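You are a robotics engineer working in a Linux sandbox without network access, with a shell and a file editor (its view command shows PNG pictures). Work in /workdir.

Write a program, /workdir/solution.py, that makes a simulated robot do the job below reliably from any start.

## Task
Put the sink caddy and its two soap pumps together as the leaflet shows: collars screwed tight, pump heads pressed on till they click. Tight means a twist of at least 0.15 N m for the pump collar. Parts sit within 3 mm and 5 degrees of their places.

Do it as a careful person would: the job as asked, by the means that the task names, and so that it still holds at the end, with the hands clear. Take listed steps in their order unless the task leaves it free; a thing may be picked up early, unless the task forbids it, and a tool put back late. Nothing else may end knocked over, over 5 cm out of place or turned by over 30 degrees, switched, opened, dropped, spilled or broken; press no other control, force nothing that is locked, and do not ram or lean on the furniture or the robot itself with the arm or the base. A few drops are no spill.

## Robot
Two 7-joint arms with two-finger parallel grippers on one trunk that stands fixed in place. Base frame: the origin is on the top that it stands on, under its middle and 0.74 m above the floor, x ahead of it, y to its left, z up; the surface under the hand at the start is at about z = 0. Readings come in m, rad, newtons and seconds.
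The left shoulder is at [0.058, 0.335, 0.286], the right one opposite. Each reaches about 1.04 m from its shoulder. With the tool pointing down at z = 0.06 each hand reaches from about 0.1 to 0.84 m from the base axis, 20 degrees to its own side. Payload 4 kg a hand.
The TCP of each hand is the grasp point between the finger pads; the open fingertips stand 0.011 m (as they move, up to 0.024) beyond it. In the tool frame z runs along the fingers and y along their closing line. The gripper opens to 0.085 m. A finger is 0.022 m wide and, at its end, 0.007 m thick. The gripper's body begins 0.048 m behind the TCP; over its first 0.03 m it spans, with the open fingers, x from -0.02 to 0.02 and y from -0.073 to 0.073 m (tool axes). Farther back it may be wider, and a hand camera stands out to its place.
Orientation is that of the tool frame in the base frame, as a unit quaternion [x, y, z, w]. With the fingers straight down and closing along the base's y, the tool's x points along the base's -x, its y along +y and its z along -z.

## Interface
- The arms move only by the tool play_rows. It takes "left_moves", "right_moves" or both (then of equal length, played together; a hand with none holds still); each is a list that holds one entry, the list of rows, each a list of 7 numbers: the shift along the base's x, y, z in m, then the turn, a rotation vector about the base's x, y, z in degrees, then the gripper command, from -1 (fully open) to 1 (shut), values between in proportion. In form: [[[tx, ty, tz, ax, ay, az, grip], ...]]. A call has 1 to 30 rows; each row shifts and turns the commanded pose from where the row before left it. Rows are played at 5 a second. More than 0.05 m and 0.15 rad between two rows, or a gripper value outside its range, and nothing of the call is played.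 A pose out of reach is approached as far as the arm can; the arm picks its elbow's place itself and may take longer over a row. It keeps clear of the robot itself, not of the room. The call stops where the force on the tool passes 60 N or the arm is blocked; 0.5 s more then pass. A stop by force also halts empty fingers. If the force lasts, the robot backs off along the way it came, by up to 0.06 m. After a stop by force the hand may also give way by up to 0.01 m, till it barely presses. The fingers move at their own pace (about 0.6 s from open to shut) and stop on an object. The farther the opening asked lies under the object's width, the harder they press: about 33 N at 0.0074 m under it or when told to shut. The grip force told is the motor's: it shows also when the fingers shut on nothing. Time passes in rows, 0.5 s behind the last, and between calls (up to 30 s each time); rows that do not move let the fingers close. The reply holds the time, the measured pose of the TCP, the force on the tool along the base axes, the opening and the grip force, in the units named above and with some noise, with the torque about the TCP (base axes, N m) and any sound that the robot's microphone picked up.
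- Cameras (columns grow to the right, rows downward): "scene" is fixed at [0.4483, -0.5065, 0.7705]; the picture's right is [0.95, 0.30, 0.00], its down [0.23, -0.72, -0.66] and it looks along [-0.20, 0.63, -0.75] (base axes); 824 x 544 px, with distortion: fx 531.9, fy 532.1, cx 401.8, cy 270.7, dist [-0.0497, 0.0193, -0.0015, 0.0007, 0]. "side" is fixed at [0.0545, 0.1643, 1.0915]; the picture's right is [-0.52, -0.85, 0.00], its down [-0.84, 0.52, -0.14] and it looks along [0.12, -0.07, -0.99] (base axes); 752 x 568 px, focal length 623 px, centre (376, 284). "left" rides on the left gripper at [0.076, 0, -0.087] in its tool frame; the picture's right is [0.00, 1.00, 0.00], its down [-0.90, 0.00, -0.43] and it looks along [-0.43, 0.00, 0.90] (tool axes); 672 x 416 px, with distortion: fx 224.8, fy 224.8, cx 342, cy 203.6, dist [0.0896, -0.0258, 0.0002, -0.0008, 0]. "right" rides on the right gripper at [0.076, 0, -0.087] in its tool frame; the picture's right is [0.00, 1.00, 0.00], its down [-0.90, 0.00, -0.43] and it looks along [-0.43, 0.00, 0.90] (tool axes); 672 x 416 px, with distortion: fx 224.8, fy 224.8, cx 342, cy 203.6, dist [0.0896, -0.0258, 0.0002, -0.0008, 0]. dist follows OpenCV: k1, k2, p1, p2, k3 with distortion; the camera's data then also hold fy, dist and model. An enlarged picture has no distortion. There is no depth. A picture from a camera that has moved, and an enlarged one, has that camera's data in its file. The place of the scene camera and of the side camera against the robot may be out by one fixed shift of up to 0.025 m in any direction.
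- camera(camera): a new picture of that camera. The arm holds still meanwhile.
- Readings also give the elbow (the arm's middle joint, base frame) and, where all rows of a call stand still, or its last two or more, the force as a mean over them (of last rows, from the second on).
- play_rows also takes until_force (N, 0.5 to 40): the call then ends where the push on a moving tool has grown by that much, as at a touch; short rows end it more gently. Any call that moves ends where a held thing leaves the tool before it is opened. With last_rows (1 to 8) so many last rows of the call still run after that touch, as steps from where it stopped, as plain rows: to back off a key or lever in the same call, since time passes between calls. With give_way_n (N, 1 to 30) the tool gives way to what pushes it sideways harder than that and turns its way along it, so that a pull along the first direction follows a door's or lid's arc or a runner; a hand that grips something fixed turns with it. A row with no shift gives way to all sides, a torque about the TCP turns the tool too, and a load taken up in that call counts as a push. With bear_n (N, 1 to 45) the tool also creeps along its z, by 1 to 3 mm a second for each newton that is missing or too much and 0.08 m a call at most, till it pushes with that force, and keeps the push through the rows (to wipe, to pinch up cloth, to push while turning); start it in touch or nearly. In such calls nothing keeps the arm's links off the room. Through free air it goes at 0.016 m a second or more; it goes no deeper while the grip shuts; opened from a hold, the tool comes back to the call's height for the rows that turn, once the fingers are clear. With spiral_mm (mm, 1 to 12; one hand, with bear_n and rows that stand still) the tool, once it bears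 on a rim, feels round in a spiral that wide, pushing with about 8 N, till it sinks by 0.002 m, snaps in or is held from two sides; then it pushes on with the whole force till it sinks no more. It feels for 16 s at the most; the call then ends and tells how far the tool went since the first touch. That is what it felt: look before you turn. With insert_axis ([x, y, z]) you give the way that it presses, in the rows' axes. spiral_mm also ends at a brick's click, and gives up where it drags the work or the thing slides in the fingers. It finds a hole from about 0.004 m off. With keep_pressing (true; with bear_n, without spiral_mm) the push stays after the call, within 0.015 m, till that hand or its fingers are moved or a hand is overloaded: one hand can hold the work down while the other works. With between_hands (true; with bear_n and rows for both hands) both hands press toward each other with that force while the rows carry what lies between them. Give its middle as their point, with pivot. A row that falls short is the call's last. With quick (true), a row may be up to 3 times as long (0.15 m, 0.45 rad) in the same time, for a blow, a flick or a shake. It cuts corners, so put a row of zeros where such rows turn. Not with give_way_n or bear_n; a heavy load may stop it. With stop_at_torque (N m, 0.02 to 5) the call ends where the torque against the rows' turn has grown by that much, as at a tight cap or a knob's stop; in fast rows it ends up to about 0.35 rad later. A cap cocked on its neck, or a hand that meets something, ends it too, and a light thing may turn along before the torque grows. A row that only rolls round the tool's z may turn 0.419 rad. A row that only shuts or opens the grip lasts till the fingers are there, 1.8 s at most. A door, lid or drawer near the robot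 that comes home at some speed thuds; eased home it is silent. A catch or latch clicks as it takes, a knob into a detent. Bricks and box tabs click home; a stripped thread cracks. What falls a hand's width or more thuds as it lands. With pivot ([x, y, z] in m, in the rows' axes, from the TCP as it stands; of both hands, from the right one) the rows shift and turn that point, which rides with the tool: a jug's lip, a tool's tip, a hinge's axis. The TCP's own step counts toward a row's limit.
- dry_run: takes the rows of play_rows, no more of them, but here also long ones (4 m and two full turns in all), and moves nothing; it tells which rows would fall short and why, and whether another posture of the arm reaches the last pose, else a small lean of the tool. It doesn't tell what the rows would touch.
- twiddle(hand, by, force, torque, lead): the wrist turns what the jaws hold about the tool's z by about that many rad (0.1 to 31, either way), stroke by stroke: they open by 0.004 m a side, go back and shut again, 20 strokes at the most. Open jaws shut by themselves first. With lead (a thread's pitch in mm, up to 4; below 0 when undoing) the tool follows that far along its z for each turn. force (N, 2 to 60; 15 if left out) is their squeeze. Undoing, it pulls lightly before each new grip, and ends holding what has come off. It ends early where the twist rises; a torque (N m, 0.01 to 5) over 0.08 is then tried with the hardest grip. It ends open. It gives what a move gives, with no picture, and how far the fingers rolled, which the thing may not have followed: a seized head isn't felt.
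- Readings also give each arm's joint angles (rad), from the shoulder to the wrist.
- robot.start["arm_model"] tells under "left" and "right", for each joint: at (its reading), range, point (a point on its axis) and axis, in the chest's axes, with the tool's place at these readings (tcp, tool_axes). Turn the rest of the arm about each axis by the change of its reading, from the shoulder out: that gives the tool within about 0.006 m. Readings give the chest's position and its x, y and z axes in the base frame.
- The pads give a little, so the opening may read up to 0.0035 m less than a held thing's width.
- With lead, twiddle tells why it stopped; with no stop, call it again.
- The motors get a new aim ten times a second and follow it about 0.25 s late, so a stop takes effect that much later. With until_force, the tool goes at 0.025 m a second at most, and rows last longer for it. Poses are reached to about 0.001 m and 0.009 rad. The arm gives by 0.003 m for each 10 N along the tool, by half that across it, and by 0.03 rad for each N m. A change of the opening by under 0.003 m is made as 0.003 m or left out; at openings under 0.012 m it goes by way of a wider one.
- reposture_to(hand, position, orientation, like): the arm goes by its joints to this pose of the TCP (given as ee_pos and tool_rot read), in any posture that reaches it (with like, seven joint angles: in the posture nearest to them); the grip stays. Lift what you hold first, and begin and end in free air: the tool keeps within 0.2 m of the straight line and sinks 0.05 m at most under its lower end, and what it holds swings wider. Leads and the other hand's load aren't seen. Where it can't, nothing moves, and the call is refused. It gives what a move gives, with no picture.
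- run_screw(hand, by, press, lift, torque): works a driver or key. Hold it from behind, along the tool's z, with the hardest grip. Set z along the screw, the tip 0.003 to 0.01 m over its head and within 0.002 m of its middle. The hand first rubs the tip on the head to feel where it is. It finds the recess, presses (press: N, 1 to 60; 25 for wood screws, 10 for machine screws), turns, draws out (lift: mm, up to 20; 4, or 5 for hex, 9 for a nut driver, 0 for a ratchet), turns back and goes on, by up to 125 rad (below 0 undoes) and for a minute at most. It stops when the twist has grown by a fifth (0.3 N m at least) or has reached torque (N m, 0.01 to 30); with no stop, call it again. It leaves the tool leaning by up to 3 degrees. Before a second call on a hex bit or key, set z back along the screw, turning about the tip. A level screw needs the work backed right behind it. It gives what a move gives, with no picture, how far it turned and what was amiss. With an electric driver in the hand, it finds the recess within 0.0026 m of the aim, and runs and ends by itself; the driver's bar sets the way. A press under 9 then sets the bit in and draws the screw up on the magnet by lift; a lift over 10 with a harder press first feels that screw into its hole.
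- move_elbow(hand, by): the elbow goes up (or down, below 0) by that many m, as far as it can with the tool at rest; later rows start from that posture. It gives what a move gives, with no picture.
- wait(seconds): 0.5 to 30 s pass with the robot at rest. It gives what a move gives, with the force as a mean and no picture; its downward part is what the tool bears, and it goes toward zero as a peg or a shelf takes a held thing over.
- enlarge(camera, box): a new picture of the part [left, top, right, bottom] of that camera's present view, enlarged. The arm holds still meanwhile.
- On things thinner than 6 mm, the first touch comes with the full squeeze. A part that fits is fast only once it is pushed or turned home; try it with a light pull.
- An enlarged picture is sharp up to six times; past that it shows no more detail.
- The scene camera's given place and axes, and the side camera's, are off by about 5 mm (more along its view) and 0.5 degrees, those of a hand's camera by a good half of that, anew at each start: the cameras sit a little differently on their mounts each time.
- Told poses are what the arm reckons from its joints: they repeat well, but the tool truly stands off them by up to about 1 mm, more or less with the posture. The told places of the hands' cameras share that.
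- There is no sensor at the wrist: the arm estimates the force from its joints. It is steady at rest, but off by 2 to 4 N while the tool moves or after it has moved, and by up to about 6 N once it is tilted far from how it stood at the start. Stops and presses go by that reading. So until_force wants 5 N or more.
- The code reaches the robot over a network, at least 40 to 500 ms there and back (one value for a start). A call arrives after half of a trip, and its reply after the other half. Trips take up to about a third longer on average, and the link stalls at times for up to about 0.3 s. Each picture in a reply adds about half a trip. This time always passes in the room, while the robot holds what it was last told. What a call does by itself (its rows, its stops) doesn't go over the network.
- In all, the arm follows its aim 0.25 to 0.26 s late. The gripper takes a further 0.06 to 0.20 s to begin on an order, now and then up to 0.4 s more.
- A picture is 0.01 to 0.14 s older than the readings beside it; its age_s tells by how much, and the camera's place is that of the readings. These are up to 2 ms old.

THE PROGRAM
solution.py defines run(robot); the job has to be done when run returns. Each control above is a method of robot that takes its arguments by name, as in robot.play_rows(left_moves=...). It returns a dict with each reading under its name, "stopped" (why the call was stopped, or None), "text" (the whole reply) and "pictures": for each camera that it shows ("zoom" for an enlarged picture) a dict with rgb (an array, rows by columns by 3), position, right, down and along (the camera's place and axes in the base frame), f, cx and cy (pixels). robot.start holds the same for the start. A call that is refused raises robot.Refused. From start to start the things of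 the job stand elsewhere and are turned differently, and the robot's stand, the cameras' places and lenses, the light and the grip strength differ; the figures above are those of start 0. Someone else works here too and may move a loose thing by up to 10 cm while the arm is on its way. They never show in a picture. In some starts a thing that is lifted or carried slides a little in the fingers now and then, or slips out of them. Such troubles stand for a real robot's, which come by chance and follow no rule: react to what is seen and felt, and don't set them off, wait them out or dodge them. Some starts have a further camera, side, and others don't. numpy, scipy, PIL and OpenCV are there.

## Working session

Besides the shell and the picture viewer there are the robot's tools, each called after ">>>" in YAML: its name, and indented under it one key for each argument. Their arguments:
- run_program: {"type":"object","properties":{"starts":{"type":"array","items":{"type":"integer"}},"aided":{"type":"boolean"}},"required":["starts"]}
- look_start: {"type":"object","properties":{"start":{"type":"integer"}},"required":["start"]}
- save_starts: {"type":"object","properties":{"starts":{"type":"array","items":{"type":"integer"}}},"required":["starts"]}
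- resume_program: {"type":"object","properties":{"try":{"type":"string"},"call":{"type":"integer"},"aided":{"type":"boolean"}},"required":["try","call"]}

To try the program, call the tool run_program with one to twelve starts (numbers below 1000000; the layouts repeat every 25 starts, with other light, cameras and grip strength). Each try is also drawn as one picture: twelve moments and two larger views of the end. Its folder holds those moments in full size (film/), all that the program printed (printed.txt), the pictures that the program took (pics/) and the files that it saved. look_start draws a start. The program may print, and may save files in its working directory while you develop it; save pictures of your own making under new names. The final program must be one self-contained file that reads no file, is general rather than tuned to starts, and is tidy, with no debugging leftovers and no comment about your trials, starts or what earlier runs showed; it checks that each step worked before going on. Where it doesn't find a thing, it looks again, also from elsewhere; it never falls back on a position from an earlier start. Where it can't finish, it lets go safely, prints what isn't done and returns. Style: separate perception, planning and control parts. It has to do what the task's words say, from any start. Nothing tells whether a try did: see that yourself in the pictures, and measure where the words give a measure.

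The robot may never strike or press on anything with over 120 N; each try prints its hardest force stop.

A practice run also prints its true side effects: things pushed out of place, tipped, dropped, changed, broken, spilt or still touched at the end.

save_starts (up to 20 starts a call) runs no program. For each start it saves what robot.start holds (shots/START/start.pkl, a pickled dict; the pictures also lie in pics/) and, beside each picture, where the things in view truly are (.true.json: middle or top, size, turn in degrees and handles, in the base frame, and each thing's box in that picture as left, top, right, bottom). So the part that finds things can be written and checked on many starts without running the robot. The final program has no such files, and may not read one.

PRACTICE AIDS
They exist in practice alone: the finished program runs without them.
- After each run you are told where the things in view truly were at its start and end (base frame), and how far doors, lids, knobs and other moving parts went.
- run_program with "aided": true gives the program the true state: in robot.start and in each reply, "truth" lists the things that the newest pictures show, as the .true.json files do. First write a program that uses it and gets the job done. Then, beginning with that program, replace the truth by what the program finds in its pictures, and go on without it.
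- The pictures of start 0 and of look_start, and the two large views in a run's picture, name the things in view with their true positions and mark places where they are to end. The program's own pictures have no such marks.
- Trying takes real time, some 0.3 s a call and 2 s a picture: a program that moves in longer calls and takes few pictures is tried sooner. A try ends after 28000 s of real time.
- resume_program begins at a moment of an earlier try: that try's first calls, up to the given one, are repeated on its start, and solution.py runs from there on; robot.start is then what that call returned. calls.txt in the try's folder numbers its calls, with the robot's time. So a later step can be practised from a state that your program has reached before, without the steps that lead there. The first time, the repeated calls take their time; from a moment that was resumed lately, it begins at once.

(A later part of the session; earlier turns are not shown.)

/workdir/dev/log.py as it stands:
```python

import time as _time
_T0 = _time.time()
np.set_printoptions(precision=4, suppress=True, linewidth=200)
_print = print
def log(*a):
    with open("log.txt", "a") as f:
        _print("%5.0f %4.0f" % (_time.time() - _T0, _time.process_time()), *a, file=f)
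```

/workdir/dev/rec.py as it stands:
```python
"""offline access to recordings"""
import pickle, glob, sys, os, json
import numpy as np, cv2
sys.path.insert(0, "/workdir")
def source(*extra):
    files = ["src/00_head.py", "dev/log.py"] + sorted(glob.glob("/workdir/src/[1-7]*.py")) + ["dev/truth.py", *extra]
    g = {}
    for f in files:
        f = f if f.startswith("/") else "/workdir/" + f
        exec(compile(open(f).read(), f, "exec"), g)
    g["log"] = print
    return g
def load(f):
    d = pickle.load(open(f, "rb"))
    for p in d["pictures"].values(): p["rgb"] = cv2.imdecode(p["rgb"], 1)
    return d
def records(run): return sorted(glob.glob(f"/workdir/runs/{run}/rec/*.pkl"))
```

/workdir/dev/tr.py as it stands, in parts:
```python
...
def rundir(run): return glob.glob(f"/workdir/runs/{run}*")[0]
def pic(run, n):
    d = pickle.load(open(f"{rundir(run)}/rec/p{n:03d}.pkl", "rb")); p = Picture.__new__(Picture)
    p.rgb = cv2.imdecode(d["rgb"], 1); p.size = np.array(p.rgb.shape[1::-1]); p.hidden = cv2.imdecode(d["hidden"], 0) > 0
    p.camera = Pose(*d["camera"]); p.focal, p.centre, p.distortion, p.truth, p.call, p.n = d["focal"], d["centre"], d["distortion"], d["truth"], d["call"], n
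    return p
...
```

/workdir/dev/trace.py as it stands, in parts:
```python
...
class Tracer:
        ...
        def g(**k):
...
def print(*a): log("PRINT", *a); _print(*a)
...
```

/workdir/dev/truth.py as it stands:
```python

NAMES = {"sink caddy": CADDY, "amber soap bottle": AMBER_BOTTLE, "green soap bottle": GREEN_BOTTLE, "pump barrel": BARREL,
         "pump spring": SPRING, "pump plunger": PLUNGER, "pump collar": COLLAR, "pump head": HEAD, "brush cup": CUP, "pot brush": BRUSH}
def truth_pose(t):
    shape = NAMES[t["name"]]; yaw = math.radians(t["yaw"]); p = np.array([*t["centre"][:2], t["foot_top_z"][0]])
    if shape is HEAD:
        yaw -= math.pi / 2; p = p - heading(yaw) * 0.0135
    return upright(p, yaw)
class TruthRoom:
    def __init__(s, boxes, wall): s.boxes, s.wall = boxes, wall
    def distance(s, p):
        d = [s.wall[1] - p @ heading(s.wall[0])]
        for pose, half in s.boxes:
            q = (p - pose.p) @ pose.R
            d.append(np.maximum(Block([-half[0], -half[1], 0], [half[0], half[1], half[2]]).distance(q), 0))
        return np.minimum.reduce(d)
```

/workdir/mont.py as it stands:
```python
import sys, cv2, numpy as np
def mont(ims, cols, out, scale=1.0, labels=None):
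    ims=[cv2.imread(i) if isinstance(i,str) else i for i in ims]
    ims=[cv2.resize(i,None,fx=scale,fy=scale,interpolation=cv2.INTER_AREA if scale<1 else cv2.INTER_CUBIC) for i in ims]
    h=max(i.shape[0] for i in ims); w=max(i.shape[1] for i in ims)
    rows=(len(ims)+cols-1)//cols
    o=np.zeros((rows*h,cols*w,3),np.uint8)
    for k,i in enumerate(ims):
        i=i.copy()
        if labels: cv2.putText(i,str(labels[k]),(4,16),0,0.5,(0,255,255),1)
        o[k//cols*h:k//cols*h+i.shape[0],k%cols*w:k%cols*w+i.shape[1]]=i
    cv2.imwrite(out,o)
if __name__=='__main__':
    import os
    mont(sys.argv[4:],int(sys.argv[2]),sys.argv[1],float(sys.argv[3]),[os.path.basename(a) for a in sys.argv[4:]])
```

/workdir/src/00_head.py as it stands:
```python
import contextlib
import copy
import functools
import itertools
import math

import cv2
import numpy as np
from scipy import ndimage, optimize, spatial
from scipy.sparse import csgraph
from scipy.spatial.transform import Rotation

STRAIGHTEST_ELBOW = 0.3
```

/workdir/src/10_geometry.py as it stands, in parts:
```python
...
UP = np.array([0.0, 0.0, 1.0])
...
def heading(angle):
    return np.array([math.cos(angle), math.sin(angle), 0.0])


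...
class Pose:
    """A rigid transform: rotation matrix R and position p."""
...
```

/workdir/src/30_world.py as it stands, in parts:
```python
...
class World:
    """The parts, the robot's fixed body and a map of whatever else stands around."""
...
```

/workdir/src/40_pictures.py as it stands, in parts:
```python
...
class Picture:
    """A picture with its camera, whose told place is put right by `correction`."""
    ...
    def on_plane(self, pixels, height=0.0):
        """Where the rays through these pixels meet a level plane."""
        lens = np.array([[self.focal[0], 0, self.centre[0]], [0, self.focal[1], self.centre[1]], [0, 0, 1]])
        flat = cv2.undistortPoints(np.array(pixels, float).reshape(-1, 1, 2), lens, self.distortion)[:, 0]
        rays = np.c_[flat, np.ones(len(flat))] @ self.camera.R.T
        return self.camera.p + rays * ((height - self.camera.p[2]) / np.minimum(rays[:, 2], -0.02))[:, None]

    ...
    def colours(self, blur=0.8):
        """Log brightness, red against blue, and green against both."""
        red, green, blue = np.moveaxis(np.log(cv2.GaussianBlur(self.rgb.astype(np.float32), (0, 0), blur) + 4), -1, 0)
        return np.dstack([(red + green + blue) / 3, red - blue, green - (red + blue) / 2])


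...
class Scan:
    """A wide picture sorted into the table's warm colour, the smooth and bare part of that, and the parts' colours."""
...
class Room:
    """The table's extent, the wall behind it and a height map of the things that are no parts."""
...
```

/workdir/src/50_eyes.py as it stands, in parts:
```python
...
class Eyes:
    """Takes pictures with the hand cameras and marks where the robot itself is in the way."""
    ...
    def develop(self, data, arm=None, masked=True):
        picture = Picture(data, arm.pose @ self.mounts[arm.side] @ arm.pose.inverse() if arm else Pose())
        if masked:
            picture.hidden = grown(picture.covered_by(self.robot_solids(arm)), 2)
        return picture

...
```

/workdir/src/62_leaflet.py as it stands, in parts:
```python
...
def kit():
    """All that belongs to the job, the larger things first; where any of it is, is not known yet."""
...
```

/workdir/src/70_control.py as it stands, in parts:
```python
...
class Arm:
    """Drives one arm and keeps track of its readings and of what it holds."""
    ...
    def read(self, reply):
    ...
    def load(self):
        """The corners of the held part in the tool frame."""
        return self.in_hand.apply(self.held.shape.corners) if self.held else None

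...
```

View /workdir/tmp/m1.png

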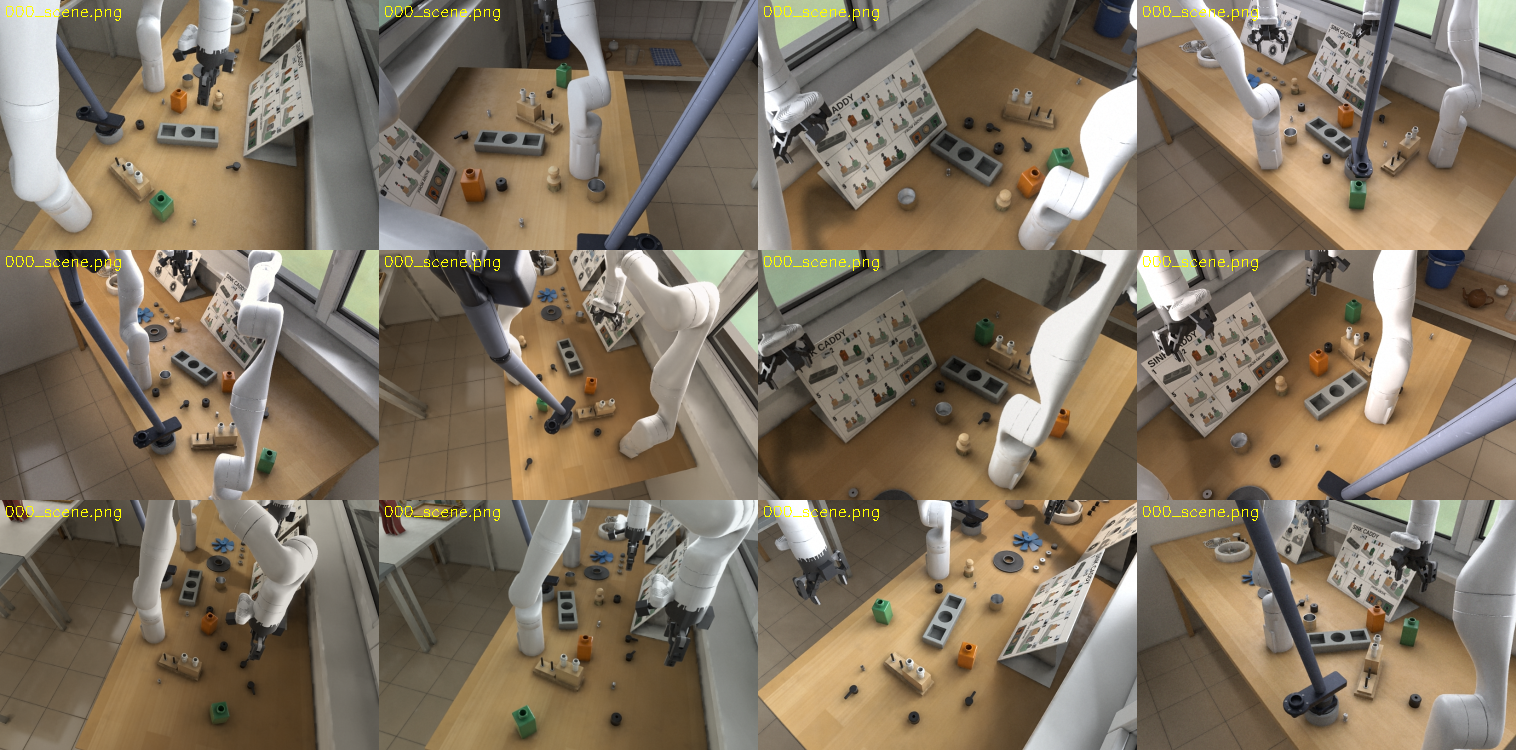

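View /workdir/tmp/m2.png

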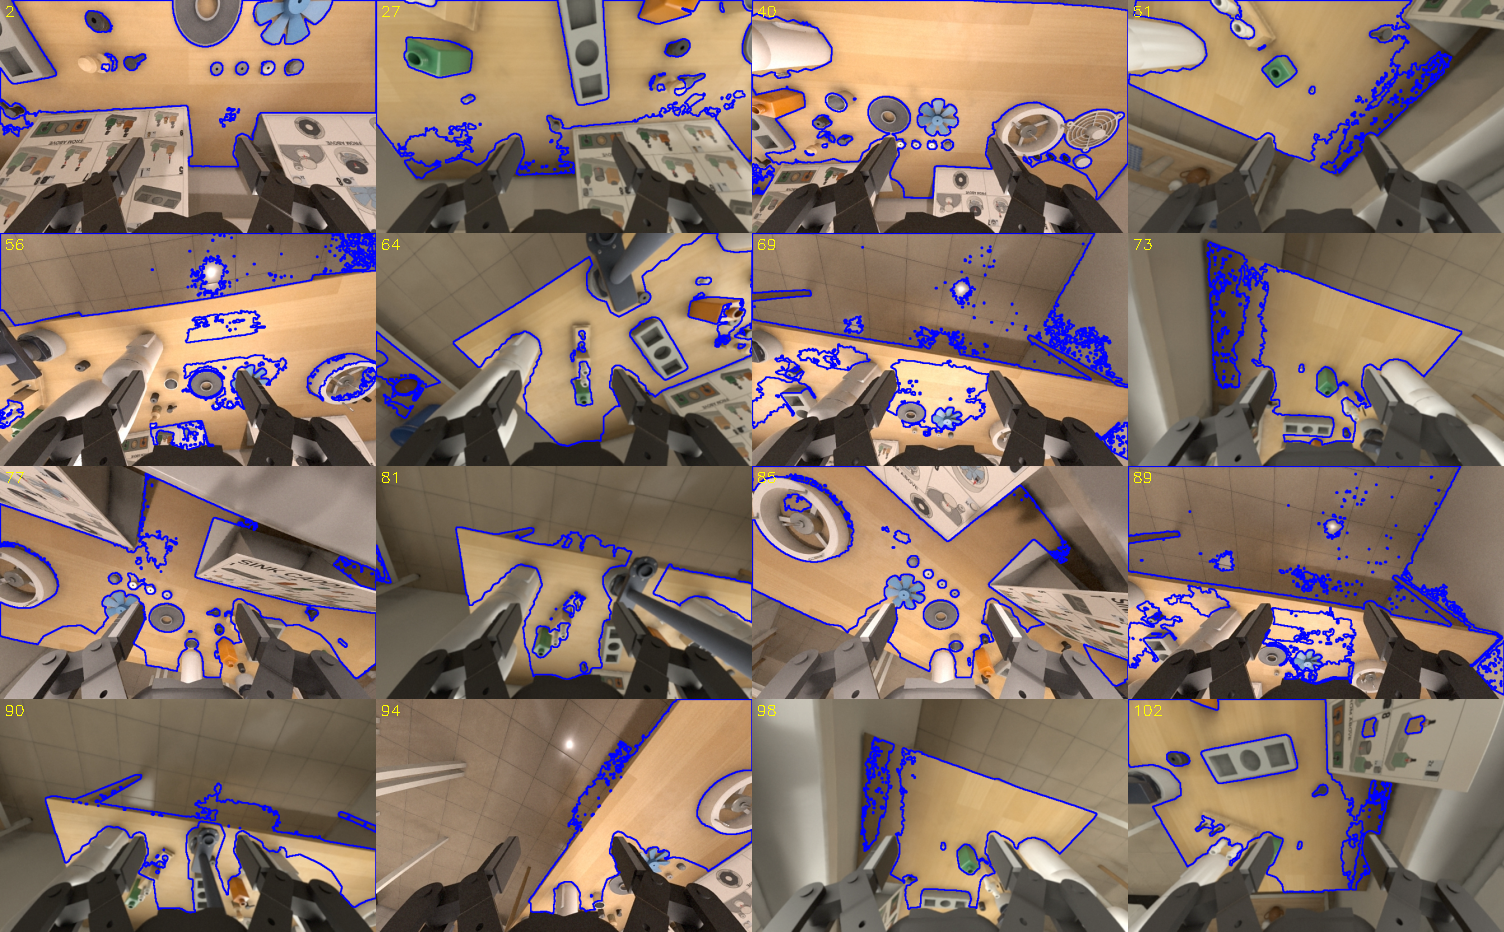

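```bash
cd /workdir/dev; export OMP_NUM_THREADS=1; cat mkrooms.py; cat > x1.py <<'EOF'
from vis import *
import tr
np.set_printoptions(precision=2, suppress=True, linewidth=220)
for k in range(12):
    R=pickle.load(open(f"/workdir/tmp/room{k}.pkl","rb"))["room"]; a,w=R["wall"]; g=R["ground"][R["bare"]]; b=np.cross(UP,a)
    print(k, "%.1f"%math.degrees(math.atan2(a[1],a[0])), "%.3f"%w, "rear %.3f"%(g@a).min(), "ends %.2f %.2f"%((g@b).min(),(g@b).max()))
EOF
python3 x1.py
```

```text
"""rooms (uncarved views) for layouts 0-11 from the recorded surveys"""
from rec import *
G = source(); globals().update({k: v for k, v in G.items() if not k.startswith("__")})
MOUNTS = {k: Pose(*v) for k, v in pickle.load(open("/workdir/tmp/mounts.pkl", "rb")).items()}
RUNS = ["015_start0", "015_start26"] + ["017_start%d" % k for k in range(27, 37)]
def true_parts(k):
    th = {}
    for f in glob.glob(f"/workdir/shots/{k}/pics/*.true.json"):
        for t in json.load(open(f))["things"]: th[t["name"], tuple(t["centre"])] = t
    return th
for k, run in enumerate(RUNS):
    fs = records(run); st = load(fs[0]); st["text"] = ""
    class R: start = st
    arms = [Arm(R, s) for s in ("left", "right")]; world = World([a.kinematics.shoulder for a in arms], Room(), kit())
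    eyes = Eyes(R, arms, world); eyes.mounts = {a.side: MOUNTS[run, a.side] for a in arms}
    for a in arms: world.room.add(Scan(eyes.develop(st["pictures"][a.side], a)))
    th = true_parts(k); n = 0
    for f in fs[1:]:
        d = pickle.load(open(f, "rb"))
        if d["tag"] != "survey": continue
        d = load(f); d["text"] = ""
        for a in arms: a.read(d)
        world.room.add(Scan(eyes.develop(d["pictures"][d["cam"]], {a.side: a for a in arms}[d["cam"]]))); n += 1
        for t in d["truth"]:
            if not any(t["name"] == a and np.linalg.norm(np.subtract(b, t["centre"])) < 0.01 for a, b in th): th[t["name"], tuple(t["centre"])] = t
    b, g = (np.mean([t["centre"] for t in th.values() if t["name"] == nm], 0) for nm in ("pump barrel", "pump plunger"))
    world.move(world.of_shape(STAND)[0], upright((b + g) / 2 * [1, 1, 0], math.atan2(*(b - g)[1::-1])))
    for t in th.values():
        if t["name"] in NAMES and NAMES[t["name"]] not in (BARREL, PLUNGER):
            world.move(next(p for p in world.of_shape(NAMES[t["name"]]) if not p.known), truth_pose(t))
    r = world.room; r.carve(world.placed)
    im = np.dstack([r.table * 60, r.bare * 90, np.clip(r.heights * 700 + 60 * (r.heights > 0), 0, 255)]).astype(np.uint8)
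    for p in world.placed:
        for c in np.rint((p.corners - r.ORIGIN) / r.CELL).astype(int): im[c[0], c[1]] = 255
    for s in world.shoulders + [np.zeros(3)]:
        c = np.rint((s - r.ORIGIN) / r.CELL).astype(int); cv2.circle(im, (c[1], c[0]), 5, (0, 255, 255), 1)
    cv2.imwrite(f"/workdir/tmp/room{k}.png", cv2.resize(im[::-1, ::-1], None, fx=2, fy=2, interpolation=cv2.INTER_NEAREST))
    print(k, n, r.wall, [p.shape.name for p in world.parts if not p.known], flush=True)
    pickle.dump(dict(room={a: b for a, b in r.__dict__.items() if a not in ("views",)}, poses=[(p.pose.p, p.pose.R) for p in world.parts]), open(f"/workdir/tmp/room{k}.pkl", "wb"))
from mont import mont
mont([cv2.imread(f"/workdir/tmp/room{k}.png") for k in range(12)], 3, "/workdir/tmp/m1.png", 1, list(map(str, range(12))))
0 0.0 0.730 rear -0.090 ends -0.55 1.24
1 -0.3 0.686 rear -0.135 ends -1.01 1.04
2 -0.3 0.736 rear -0.066 ends -1.05 0.99
3 -44.0 0.550 rear -0.276 ends -0.45 1.58
4 -0.5 0.734 rear -0.079 ends -0.45 1.24
5 -44.2 0.539 rear -0.273 ends -0.34 1.58
6 -0.4 0.686 rear -0.130 ends -1.10 0.93
7 0.0 0.690 rear -0.120 ends -0.89 1.14
8 0.4 0.737 rear -0.082 ends -0.84 1.19
9 0.0 0.680 rear -0.120 ends -0.79 1.24
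10 -0.0 0.740 rear -0.070 ends -1.16 0.88
11 -0.5 0.683 rear -0.240 ends -0.39 1.24
```

```bash
cd /workdir/dev; export OMP_NUM_THREADS=1; cat > wides.py <<'EOF'
"""all wide pictures of the surveys, with robot masks"""
from rec import *
G = source(); globals().update({k: v for k, v in G.items() if not k.startswith("__")})
import tr
MOUNTS = {k: Pose(*v) for k, v in pickle.load(open("/workdir/tmp/mounts.pkl", "rb")).items()}
RUNS = ["015_start0", "015_start26"] + ["017_start%d" % k for k in range(27, 37)]
out = {}
def pack(p, cam): return dict(cam=cam, rgb=cv2.imencode(".png", p.rgb)[1], hidden=cv2.imencode(".png", p.hidden.astype(np.uint8))[1], camera=(p.camera.p, p.camera.R), focal=p.focal, centre=p.centre, distortion=p.distortion)
for k, run in enumerate(RUNS):
    fs = records(run); st = load(fs[0]); st["text"] = ""
    class R: start = st
    arms = [Arm(R, s) for s in ("left", "right")]; world = World([a.kinematics.shoulder for a in arms], Room(), kit())
    eyes = Eyes(R, arms, world); eyes.mounts = {a.side: MOUNTS[run, a.side] for a in arms}
    L = [pack(eyes.develop(st["pictures"][n]), n) for n in ("scene", "side") if n in st["pictures"]]
    L += [pack(eyes.develop(st["pictures"][a.side], a), a.side) for a in arms]
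    for f in fs[1:]:
        d = pickle.load(open(f, "rb"))
        if d["tag"] != "survey": continue
        d = load(f); d["text"] = ""
        for a in arms: a.read(d)
        L.append(pack(eyes.develop(d["pictures"][d["cam"]], {a.side: a for a in arms}[d["cam"]]), d["cam"]))
    out[run] = (k, L)
import re
out["020_start25"] = (0, [pack(tr.pic("020", int(n)), side) for n, side in re.findall(r"scan p(\d+) (\w+)", open(tr.rundir("020") + "/log.txt").read())])
pickle.dump(out, open("/workdir/tmp/wides.pkl", "wb"))
EOF
python3 wides.py; cat >> tr.py <<'EOF'
def unpack(d):
    p = Picture.__new__(Picture); p.rgb = cv2.imdecode(d["rgb"], 1); p.size = np.array(p.rgb.shape[1::-1]); p.hidden = cv2.imdecode(d["hidden"], 0) > 0
    p.camera = Pose(*d["camera"]); p.focal, p.centre, p.distortion, p.name = d["focal"], d["centre"], d["distortion"], d["cam"]; return p
TABLES = {0: (0, .73, -.55), 1: (0, .685, -1.01), 2: (0, .735, -1.05), 3: (-44, .545, -.45), 4: (0, .733, -.45), 5: (-44, .538, -.34), 6: (0, .683, -1.1), 7: (0, .69, -.89), 8: (0, .735, -.84), 9: (0, .68, -.79), 10: (0, .738, -1.16), 11: (0, .683, -.39)}
EOF
cat > x1.py <<'EOF'
from tr import *
W=pickle.load(open("/workdir/tmp/wides.pkl","rb"))
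for run,(k,L) in W.items():
    a,w,e=TABLES[k]; a=heading(math.radians(a)); b=np.cross(UP,a)
    rows={}
    for d in L:
        p=unpack(d); c=p.colours(1.5)[::4,::4]; yy,xx=np.mgrid[:p.size[1]:4,:p.size[0]:4]; g=p.on_plane(np.c_[xx.ravel(),yy.ravel()]).reshape(*xx.shape,3); ok=~p.hidden[::4,::4]
        s=Scan(p)
        T=ok&s.bare[::4,::4]&(g@a>w-.77)&(g@a<w-.1)&(g@b>e+.03)&(g@b<e+1.9); F=ok&(g@a<w-.86)&(np.linalg.norm(g-p.camera.p,axis=-1)<1.5)
        tone=c[...,1]+0.2*(c[...,0]-4.7)
        f=lambda m: np.r_[np.median(c[...,0][m]),np.percentile(tone[m],[5,50,95]),np.median(c[...,2][m])] if m.sum()>300 else np.full(5,np.nan)
        rows.setdefault(p.name,[]).append(np.r_[f(T),f(F)])
    for n,r in rows.items():
        r=np.array(r); import warnings; warnings.simplefilter("ignore")
        print(run[4:],n.ljust(5),"first %.2f"%r[0,2],"table med %.2f..%.2f p5 %.2f p95 %.2f br %.1f gr %.2f"%(np.nanmin(r[:,2]),np.nanmax(r[:,2]),np.nanmin(r[:,1]),np.nanmax(r[:,3]),np.nanmedian(r[:,0]),np.nanmedian(r[:,4])),"| floor med %.2f p95 %.2f br %.1f gr %.2f"%(np.nanmax(r[:,7]),np.nanmax(r[:,8]),np.nanmedian(r[:,5]),np.nanmedian(r[:,9])))
EOF
python3 x1.py
```

```text
start0 scene first 0.58 table med 0.58..0.58 p5 0.51 p95 0.63 br 5.0 gr 0.08 | floor med 0.21 p95 0.26 br 4.6 gr 0.04
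start0 side  first 0.60 table med 0.60..0.60 p5 0.55 p95 0.65 br 5.1 gr 0.07 | floor med 0.29 p95 0.31 br 4.8 gr 0.03
start0 left  first 0.62 table med 0.56..0.65 p5 0.51 p95 0.71 br 5.1 gr 0.07 | floor med 0.27 p95 0.39 br 4.7 gr 0.02
start0 right first 0.64 table med 0.59..0.66 p5 0.53 p95 0.72 br 5.1 gr 0.06 | floor med 0.35 p95 0.51 br 4.8 gr 0.02
start26 scene first 0.68 table med 0.68..0.68 p5 0.60 p95 0.78 br 4.6 gr 0.08 | floor med 0.31 p95 0.33 br 4.3 gr 0.03
start26 side  first 0.57 table med 0.57..0.57 p5 0.50 p95 0.71 br 5.0 gr 0.07 | floor med 0.32 p95 0.43 br 4.5 gr 0.03
start26 left  first 0.65 table med 0.65..0.75 p5 0.53 p95 0.81 br 5.0 gr 0.08 | floor med 0.26 p95 0.30 br 4.6 gr 0.04
start26 right first 0.56 table med 0.48..0.62 p5 0.40 p95 0.74 br 4.8 gr 0.09 | floor med 0.26 p95 0.44 br 4.8 gr 0.04
start27 scene first 0.61 table med 0.61..0.61 p5 0.56 p95 0.65 br 4.5 gr 0.06 | floor med 0.28 p95 0.31 br 4.7 gr 0.01
start27 side  first 0.66 table med 0.66..0.66 p5 0.60 p95 0.69 br 4.7 gr 0.06 | floor med nan p95 nan br nan gr nan
start27 left  first 0.57 table med 0.54..0.57 p5 0.47 p95 0.63 br 4.7 gr 0.07 | floor med 0.27 p95 0.29 br 4.5 gr 0.03
start27 right first 0.63 table med 0.59..0.65 p5 0.53 p95 0.70 br 4.8 gr 0.07 | floor med 0.29 p95 0.48 br 4.8 gr 0.02
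start28 scene first 0.62 table med 0.62..0.62 p5 0.56 p95 0.66 br 5.0 gr 0.04 | floor med 0.34 p95 0.42 br 4.8 gr -0.00
start28 side  first 0.59 table med 0.59..0.59 p5 0.52 p95 0.64 br 4.8 gr 0.06 | floor med 0.28 p95 0.34 br 4.9 gr 0.02
start28 left  first 0.57 table med 0.56..0.59 p5 0.48 p95 0.67 br 5.2 gr 0.03 | floor med 0.31 p95 0.34 br 4.9 gr 0.00
start28 right first 0.57 table med 0.56..0.60 p5 0.48 p95 0.65 br 4.8 gr 0.06 | floor med 0.31 p95 0.34 br 4.9 gr 0.01
start29 scene first 0.54 table med 0.54..0.54 p5 0.47 p95 0.64 br 5.1 gr 0.05 | floor med 0.32 p95 0.40 br 4.6 gr 0.02
start29 side  first 0.57 table med 0.57..0.57 p5 0.51 p95 0.63 br 5.0 gr 0.06 | floor med 0.28 p95 0.31 br 4.7 gr 0.02
start29 left  first 0.66 table med 0.64..0.69 p5 0.57 p95 0.74 br 4.9 gr 0.07 | floor med 0.30 p95 0.34 br 4.5 gr 0.01
start29 right first 0.57 table med 0.50..0.58 p5 0.42 p95 0.65 br 4.9 gr 0.06 | floor med 0.26 p95 0.38 br 4.5 gr 0.02
start30 scene first 0.54 table med 0.54..0.54 p5 0.48 p95 0.61 br 4.8 gr 0.07 | floor med 0.32 p95 0.36 br 4.6 gr 0.03
start30 side  first 0.65 table med 0.65..0.65 p5 0.60 p95 0.71 br 4.7 gr 0.07 | floor med 0.32 p95 0.34 br 4.7 gr 0.01
start30 left  first 0.67 table med 0.63..0.67 p5 0.54 p95 0.73 br 4.8 gr 0.06 | floor med 0.34 p95 0.40 br 4.7 gr 0.02
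start30 right first 0.62 table med 0.60..0.64 p5 0.55 p95 0.69 br 4.7 gr 0.07 | floor med 0.32 p95 0.35 br 4.8 gr 0.02
start31 scene first 0.48 table med 0.48..0.48 p5 0.38 p95 0.54 br 4.7 gr 0.06 | floor med nan p95 nan br nan gr nan
start31 side  first 0.53 table med 0.53..0.53 p5 0.45 p95 0.61 br 4.7 gr 0.05 | floor med 0.18 p95 0.26 br 4.4 gr -0.00
start31 left  first 0.53 table med 0.50..0.54 p5 0.40 p95 0.61 br 4.9 gr 0.05 | floor med 0.23 p95 0.26 br 4.5 gr 0.02
start31 right first 0.57 table med 0.51..0.57 p5 0.42 p95 0.63 br 4.9 gr 0.06 | floor med 0.21 p95 0.31 br 4.6 gr 0.02
start32 scene first 0.64 table med 0.64..0.64 p5 0.56 p95 0.73 br 4.6 gr 0.06 | floor med 0.31 p95 0.33 br 4.4 gr 0.02
start32 side  first 0.59 table med 0.59..0.59 p5 0.52 p95 0.65 br 4.6 gr 0.07 | floor med 0.28 p95 0.31 br 4.6 gr 0.02
start32 left  first 0.66 table med 0.66..0.71 p5 0.58 p95 0.78 br 5.0 gr 0.07 | floor med 0.34 p95 0.38 br 4.8 gr 0.02
start32 right first 0.59 table med 0.56..0.60 p5 0.49 p95 0.67 br 4.9 gr 0.08 | floor med 0.28 p95 0.45 br 4.7 gr 0.03
start33 scene first 0.69 table med 0.69..0.69 p5 0.59 p95 0.76 br 4.7 gr 0.06 | floor med 0.36 p95 0.38 br 4.5 gr 0.02
start33 side  first 0.68 table med 0.68..0.68 p5 0.61 p95 0.73 br 4.6 gr 0.07 | floor med 0.32 p95 0.34 br 4.4 gr 0.02
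start33 left  first 0.68 table med 0.60..0.68 p5 0.54 p95 0.75 br 4.8 gr 0.07 | floor med 0.33 p95 0.40 br 4.5 gr 0.03
start33 right first 0.71 table med 0.65..0.71 p5 0.58 p95 0.75 br 5.0 gr 0.07 | floor med 0.35 p95 0.38 br 4.6 gr 0.02
start34 scene first 0.72 table med 0.72..0.72 p5 0.59 p95 0.81 br 5.2 gr 0.08 | floor med 0.43 p95 0.47 br 4.7 gr 0.03
start34 side  first 0.75 table med 0.75..0.75 p5 0.66 p95 0.81 br 5.0 gr 0.06 | floor med 0.44 p95 0.47 br 4.6 gr 0.01
start34 left  first 0.77 table med 0.62..0.77 p5 0.41 p95 0.82 br 5.2 gr 0.08 | floor med 0.36 p95 0.42 br 4.6 gr 0.01
start34 right first 0.68 table med 0.60..0.69 p5 0.53 p95 0.74 br 5.1 gr 0.08 | floor med 0.36 p95 0.55 br 4.7 gr 0.03
start35 scene first 0.81 table med 0.81..0.81 p5 0.75 p95 0.88 br 5.0 gr 0.06 | floor med 0.46 p95 0.48 br 4.8 gr 0.00
start35 side  first 0.55 table med 0.55..0.55 p5 0.46 p95 0.63 br 4.9 gr 0.08 | floor med 0.22 p95 0.23 br 4.5 gr 0.03
start35 left  first 0.65 table med 0.63..0.65 p5 0.55 p95 0.74 br 4.8 gr 0.08 | floor med 0.26 p95 0.30 br 4.7 gr 0.03
start35 right first 0.60 table med 0.58..0.68 p5 0.50 p95 0.77 br 5.0 gr 0.07 | floor med 0.32 p95 0.48 br 4.8 gr 0.02
start36 scene first 0.64 table med 0.64..0.64 p5 0.58 p95 0.71 br 5.0 gr 0.08 | floor med 0.29 p95 0.31 br 4.8 gr 0.03
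start36 side  first 0.51 table med 0.51..0.51 p5 0.43 p95 0.59 br 5.1 gr 0.09 | floor med 0.18 p95 0.23 br 4.7 gr 0.05
start36 left  first 0.69 table med 0.63..0.69 p5 0.56 p95 0.75 br 4.9 gr 0.09 | floor med 0.30 p95 0.33 br 4.7 gr 0.04
start36 right first 0.64 table med 0.54..0.65 p5 0.43 p95 0.70 br 5.1 gr 0.07 | floor med 0.34 p95 0.54 br 4.9 gr 0.03
start25 left  first 0.78 table med 0.63..0.81 p5 0.35 p95 0.88 br 5.1 gr 0.06 | floor med 0.46 p95 0.63 br 4.6 gr 0.01
start25 right first 0.70 table med 0.64..0.75 p5 0.56 p95 0.80 br 4.9 gr 0.10 | floor med 0.39 p95 0.48 br 4.6 gr 0.06
```

```bash
cd /workdir; sed -n 398,414p runs/020_start25/calls.txt | cut -c1-200; grep -n "bear_out" runs/020_start25/log.txt | tail -22 | cut -c1-170; cd dev; python3 tr.py 020 p 152 153 154 155
```

```text
398 641.1 s play_rows
399 641.5 s enlarge
400 643.4 s play_rows
401 643.9 s enlarge
402 645.5 s play_rows
403 646.6 s play_rows
404 647.7 s play_rows
405 649.6 s play_rows
406 650.9 s play_rows
407 652.2 s play_rows
408 655.1 s wait
409 656.4 s play_rows
410 658.4 s play_rows
411 660.1 s play_rows
412 660.5 s camera
413 664.4 s play_rows
414 664.8 s camera
98:  238   31  111   140    m079 bear_out collar sup ['0.14'] change 4.8 3.8 0.3 -0.0 0.0 -0.0 err 93.4 -301.2 0.3 yaw 0.0 tilt 0.0/0
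100:  244   32  114   146    m080 bear_out collar sup ['0.46'] change 1.7 6.9 -0.2 0.0 -0.0 -0.0 err -124.0 315.6 -0.2 yaw 0.0 tilt 0.1/0
101:  246   32  115   146    m081 bear_out collar sup ['0.19'] change 2.8 -1.2 0.3 -0.0 0.0 -0.0 err -38.9 459.5 0.3 yaw 0.0 tilt 0.0/0
102:  247   32  116   146    m082 bear_out collar sup ['0.22'] change -1.7 5.4 0.1 -0.0 0.0 -0.0 err -391.4 806.1 0.1 yaw 0.0 tilt 0.0/0
105:  266   33  121   162    m083 bear_out collar sup ['0.34'] change 3.0 -1.9 -0.3 0.0 -0.0 -0.0 err 103.9 -285.0 -0.3 yaw 0.0 tilt 0.0/0
106:  268   33  122   162    m084 bear_out collar sup ['0.23'] change -4.2 -3.9 -0.0 -0.0 0.0 -0.0 err 68.8 -279.0 -0.0 yaw 0.0 tilt 0.0/0
107:  269   34  123   162    m085 bear_out collar sup ['0.11'] change -0.1 -2.9 -0.0 0.0 -0.0 0.0 err 496.8 -629.9 -0.0 yaw 0.0 tilt 0.0/0
110:  280   34  126   172    m086 bear_out collar sup ['0.73'] change -0.9 0.2 -0.3 0.0 -0.0 0.0 err -1.7 -1.1 -0.3 yaw 0.0 tilt 0.0/0
231:  954   67  415   664    m141 bear_out plunger sup ['0.22'] change 4.0 -4.6 0.5 -0.0 0.7 4.4 err 115.6 118.3 -129.2 yaw 0.0 tilt 93.6/0
232:  957   67  416   664    m142 bear_out plunger sup ['0.33'] change 6.5 -2.0 -0.3 -0.0 -0.1 -4.8 err -112.0 57.1 -130.0 yaw 0.0 tilt 92.8/0
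234:  968   68  419   671    m143 bear_out plunger sup ['0.20'] change -1.2 -0.3 -0.1 -0.0 -0.1 -10.9 err 90.5 122.2 -129.8 yaw 0.0 tilt 92.8/0
235:  971   68  420   671    m144 bear_out plunger sup ['0.25'] change 1.7 -3.2 -0.0 -0.0 0.2 0.6 err -62.4 237.6 -129.8 yaw 0.0 tilt 93.1/0
237:  986   69  423   680    m145 bear_out plunger sup ['0.08'] change -7.1 3.4 -0.3 -0.0 0.3 6.9 err -147.5 22.9 -130.0 yaw 0.0 tilt 93.2/0
240: 1004   70  429   691    m146 bear_out plunger sup ['0.05'] change 3.3 -1.9 -0.0 -0.0 -0.1 -10.1 err 135.8 -416.2 -35.7 yaw 0.0 tilt 92.8/0
242: 1019   71  432   702    m147 bear_out plunger sup ['0.24'] change 1.8 6.6 -0.4 -0.0 -0.2 -6.2 err -145.5 533.8 -130.1 yaw 0.0 tilt 92.6/0
243: 1022   71  433   702    m148 bear_out plunger sup ['0.36'] change -4.7 6.4 0.2 0.0 -0.1 12.3 err -153.4 574.4 -129.5 yaw 0.0 tilt 92.7/0
244: 1024   72  434   702    m149 bear_out plunger sup ['0.31'] change -1.2 -8.9 -0.7 0.0 0.3 -5.4 err -160.6 598.7 -130.4 yaw 0.0 tilt 93.2/0
245: 1027   72  435   702    m150 bear_out plunger sup ['0.22'] change -5.1 2.5 0.2 0.0 -0.4 6.8 err -76.9 408.4 -129.5 yaw 0.0 tilt 92.5/0
248: 1040   72  439   714    m151 bear_out plunger sup ['0.25'] change 0.3 -5.8 0.0 -0.0 0.2 -3.2 err -110.7 -405.9 -35.7 yaw 0.0 tilt 93.0/0
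249: 1042   73  440   714    m152 bear_out plunger sup ['0.26'] change 0.0 -1.7 0.0 -0.0 0.2 -10.5 err -165.4 -419.8 -35.7 yaw 0.0 tilt 93.0/0
250: 1045   73  441   714    m153 bear_out plunger sup ['0.07'] change -3.7 -2.6 -0.1 -0.0 0.0 -0.0 err -138.8 -402.7 -14.1 yaw 0.0 tilt 0.0/0
252: 1054   74  444   719    m154 bear_out plunger sup ['0.52'] change 0.9 -0.9 -0.1 0.0 -0.4 5.5 err 73.7 -19.1 -129.8 yaw 0.0 tilt 92.4/0
```

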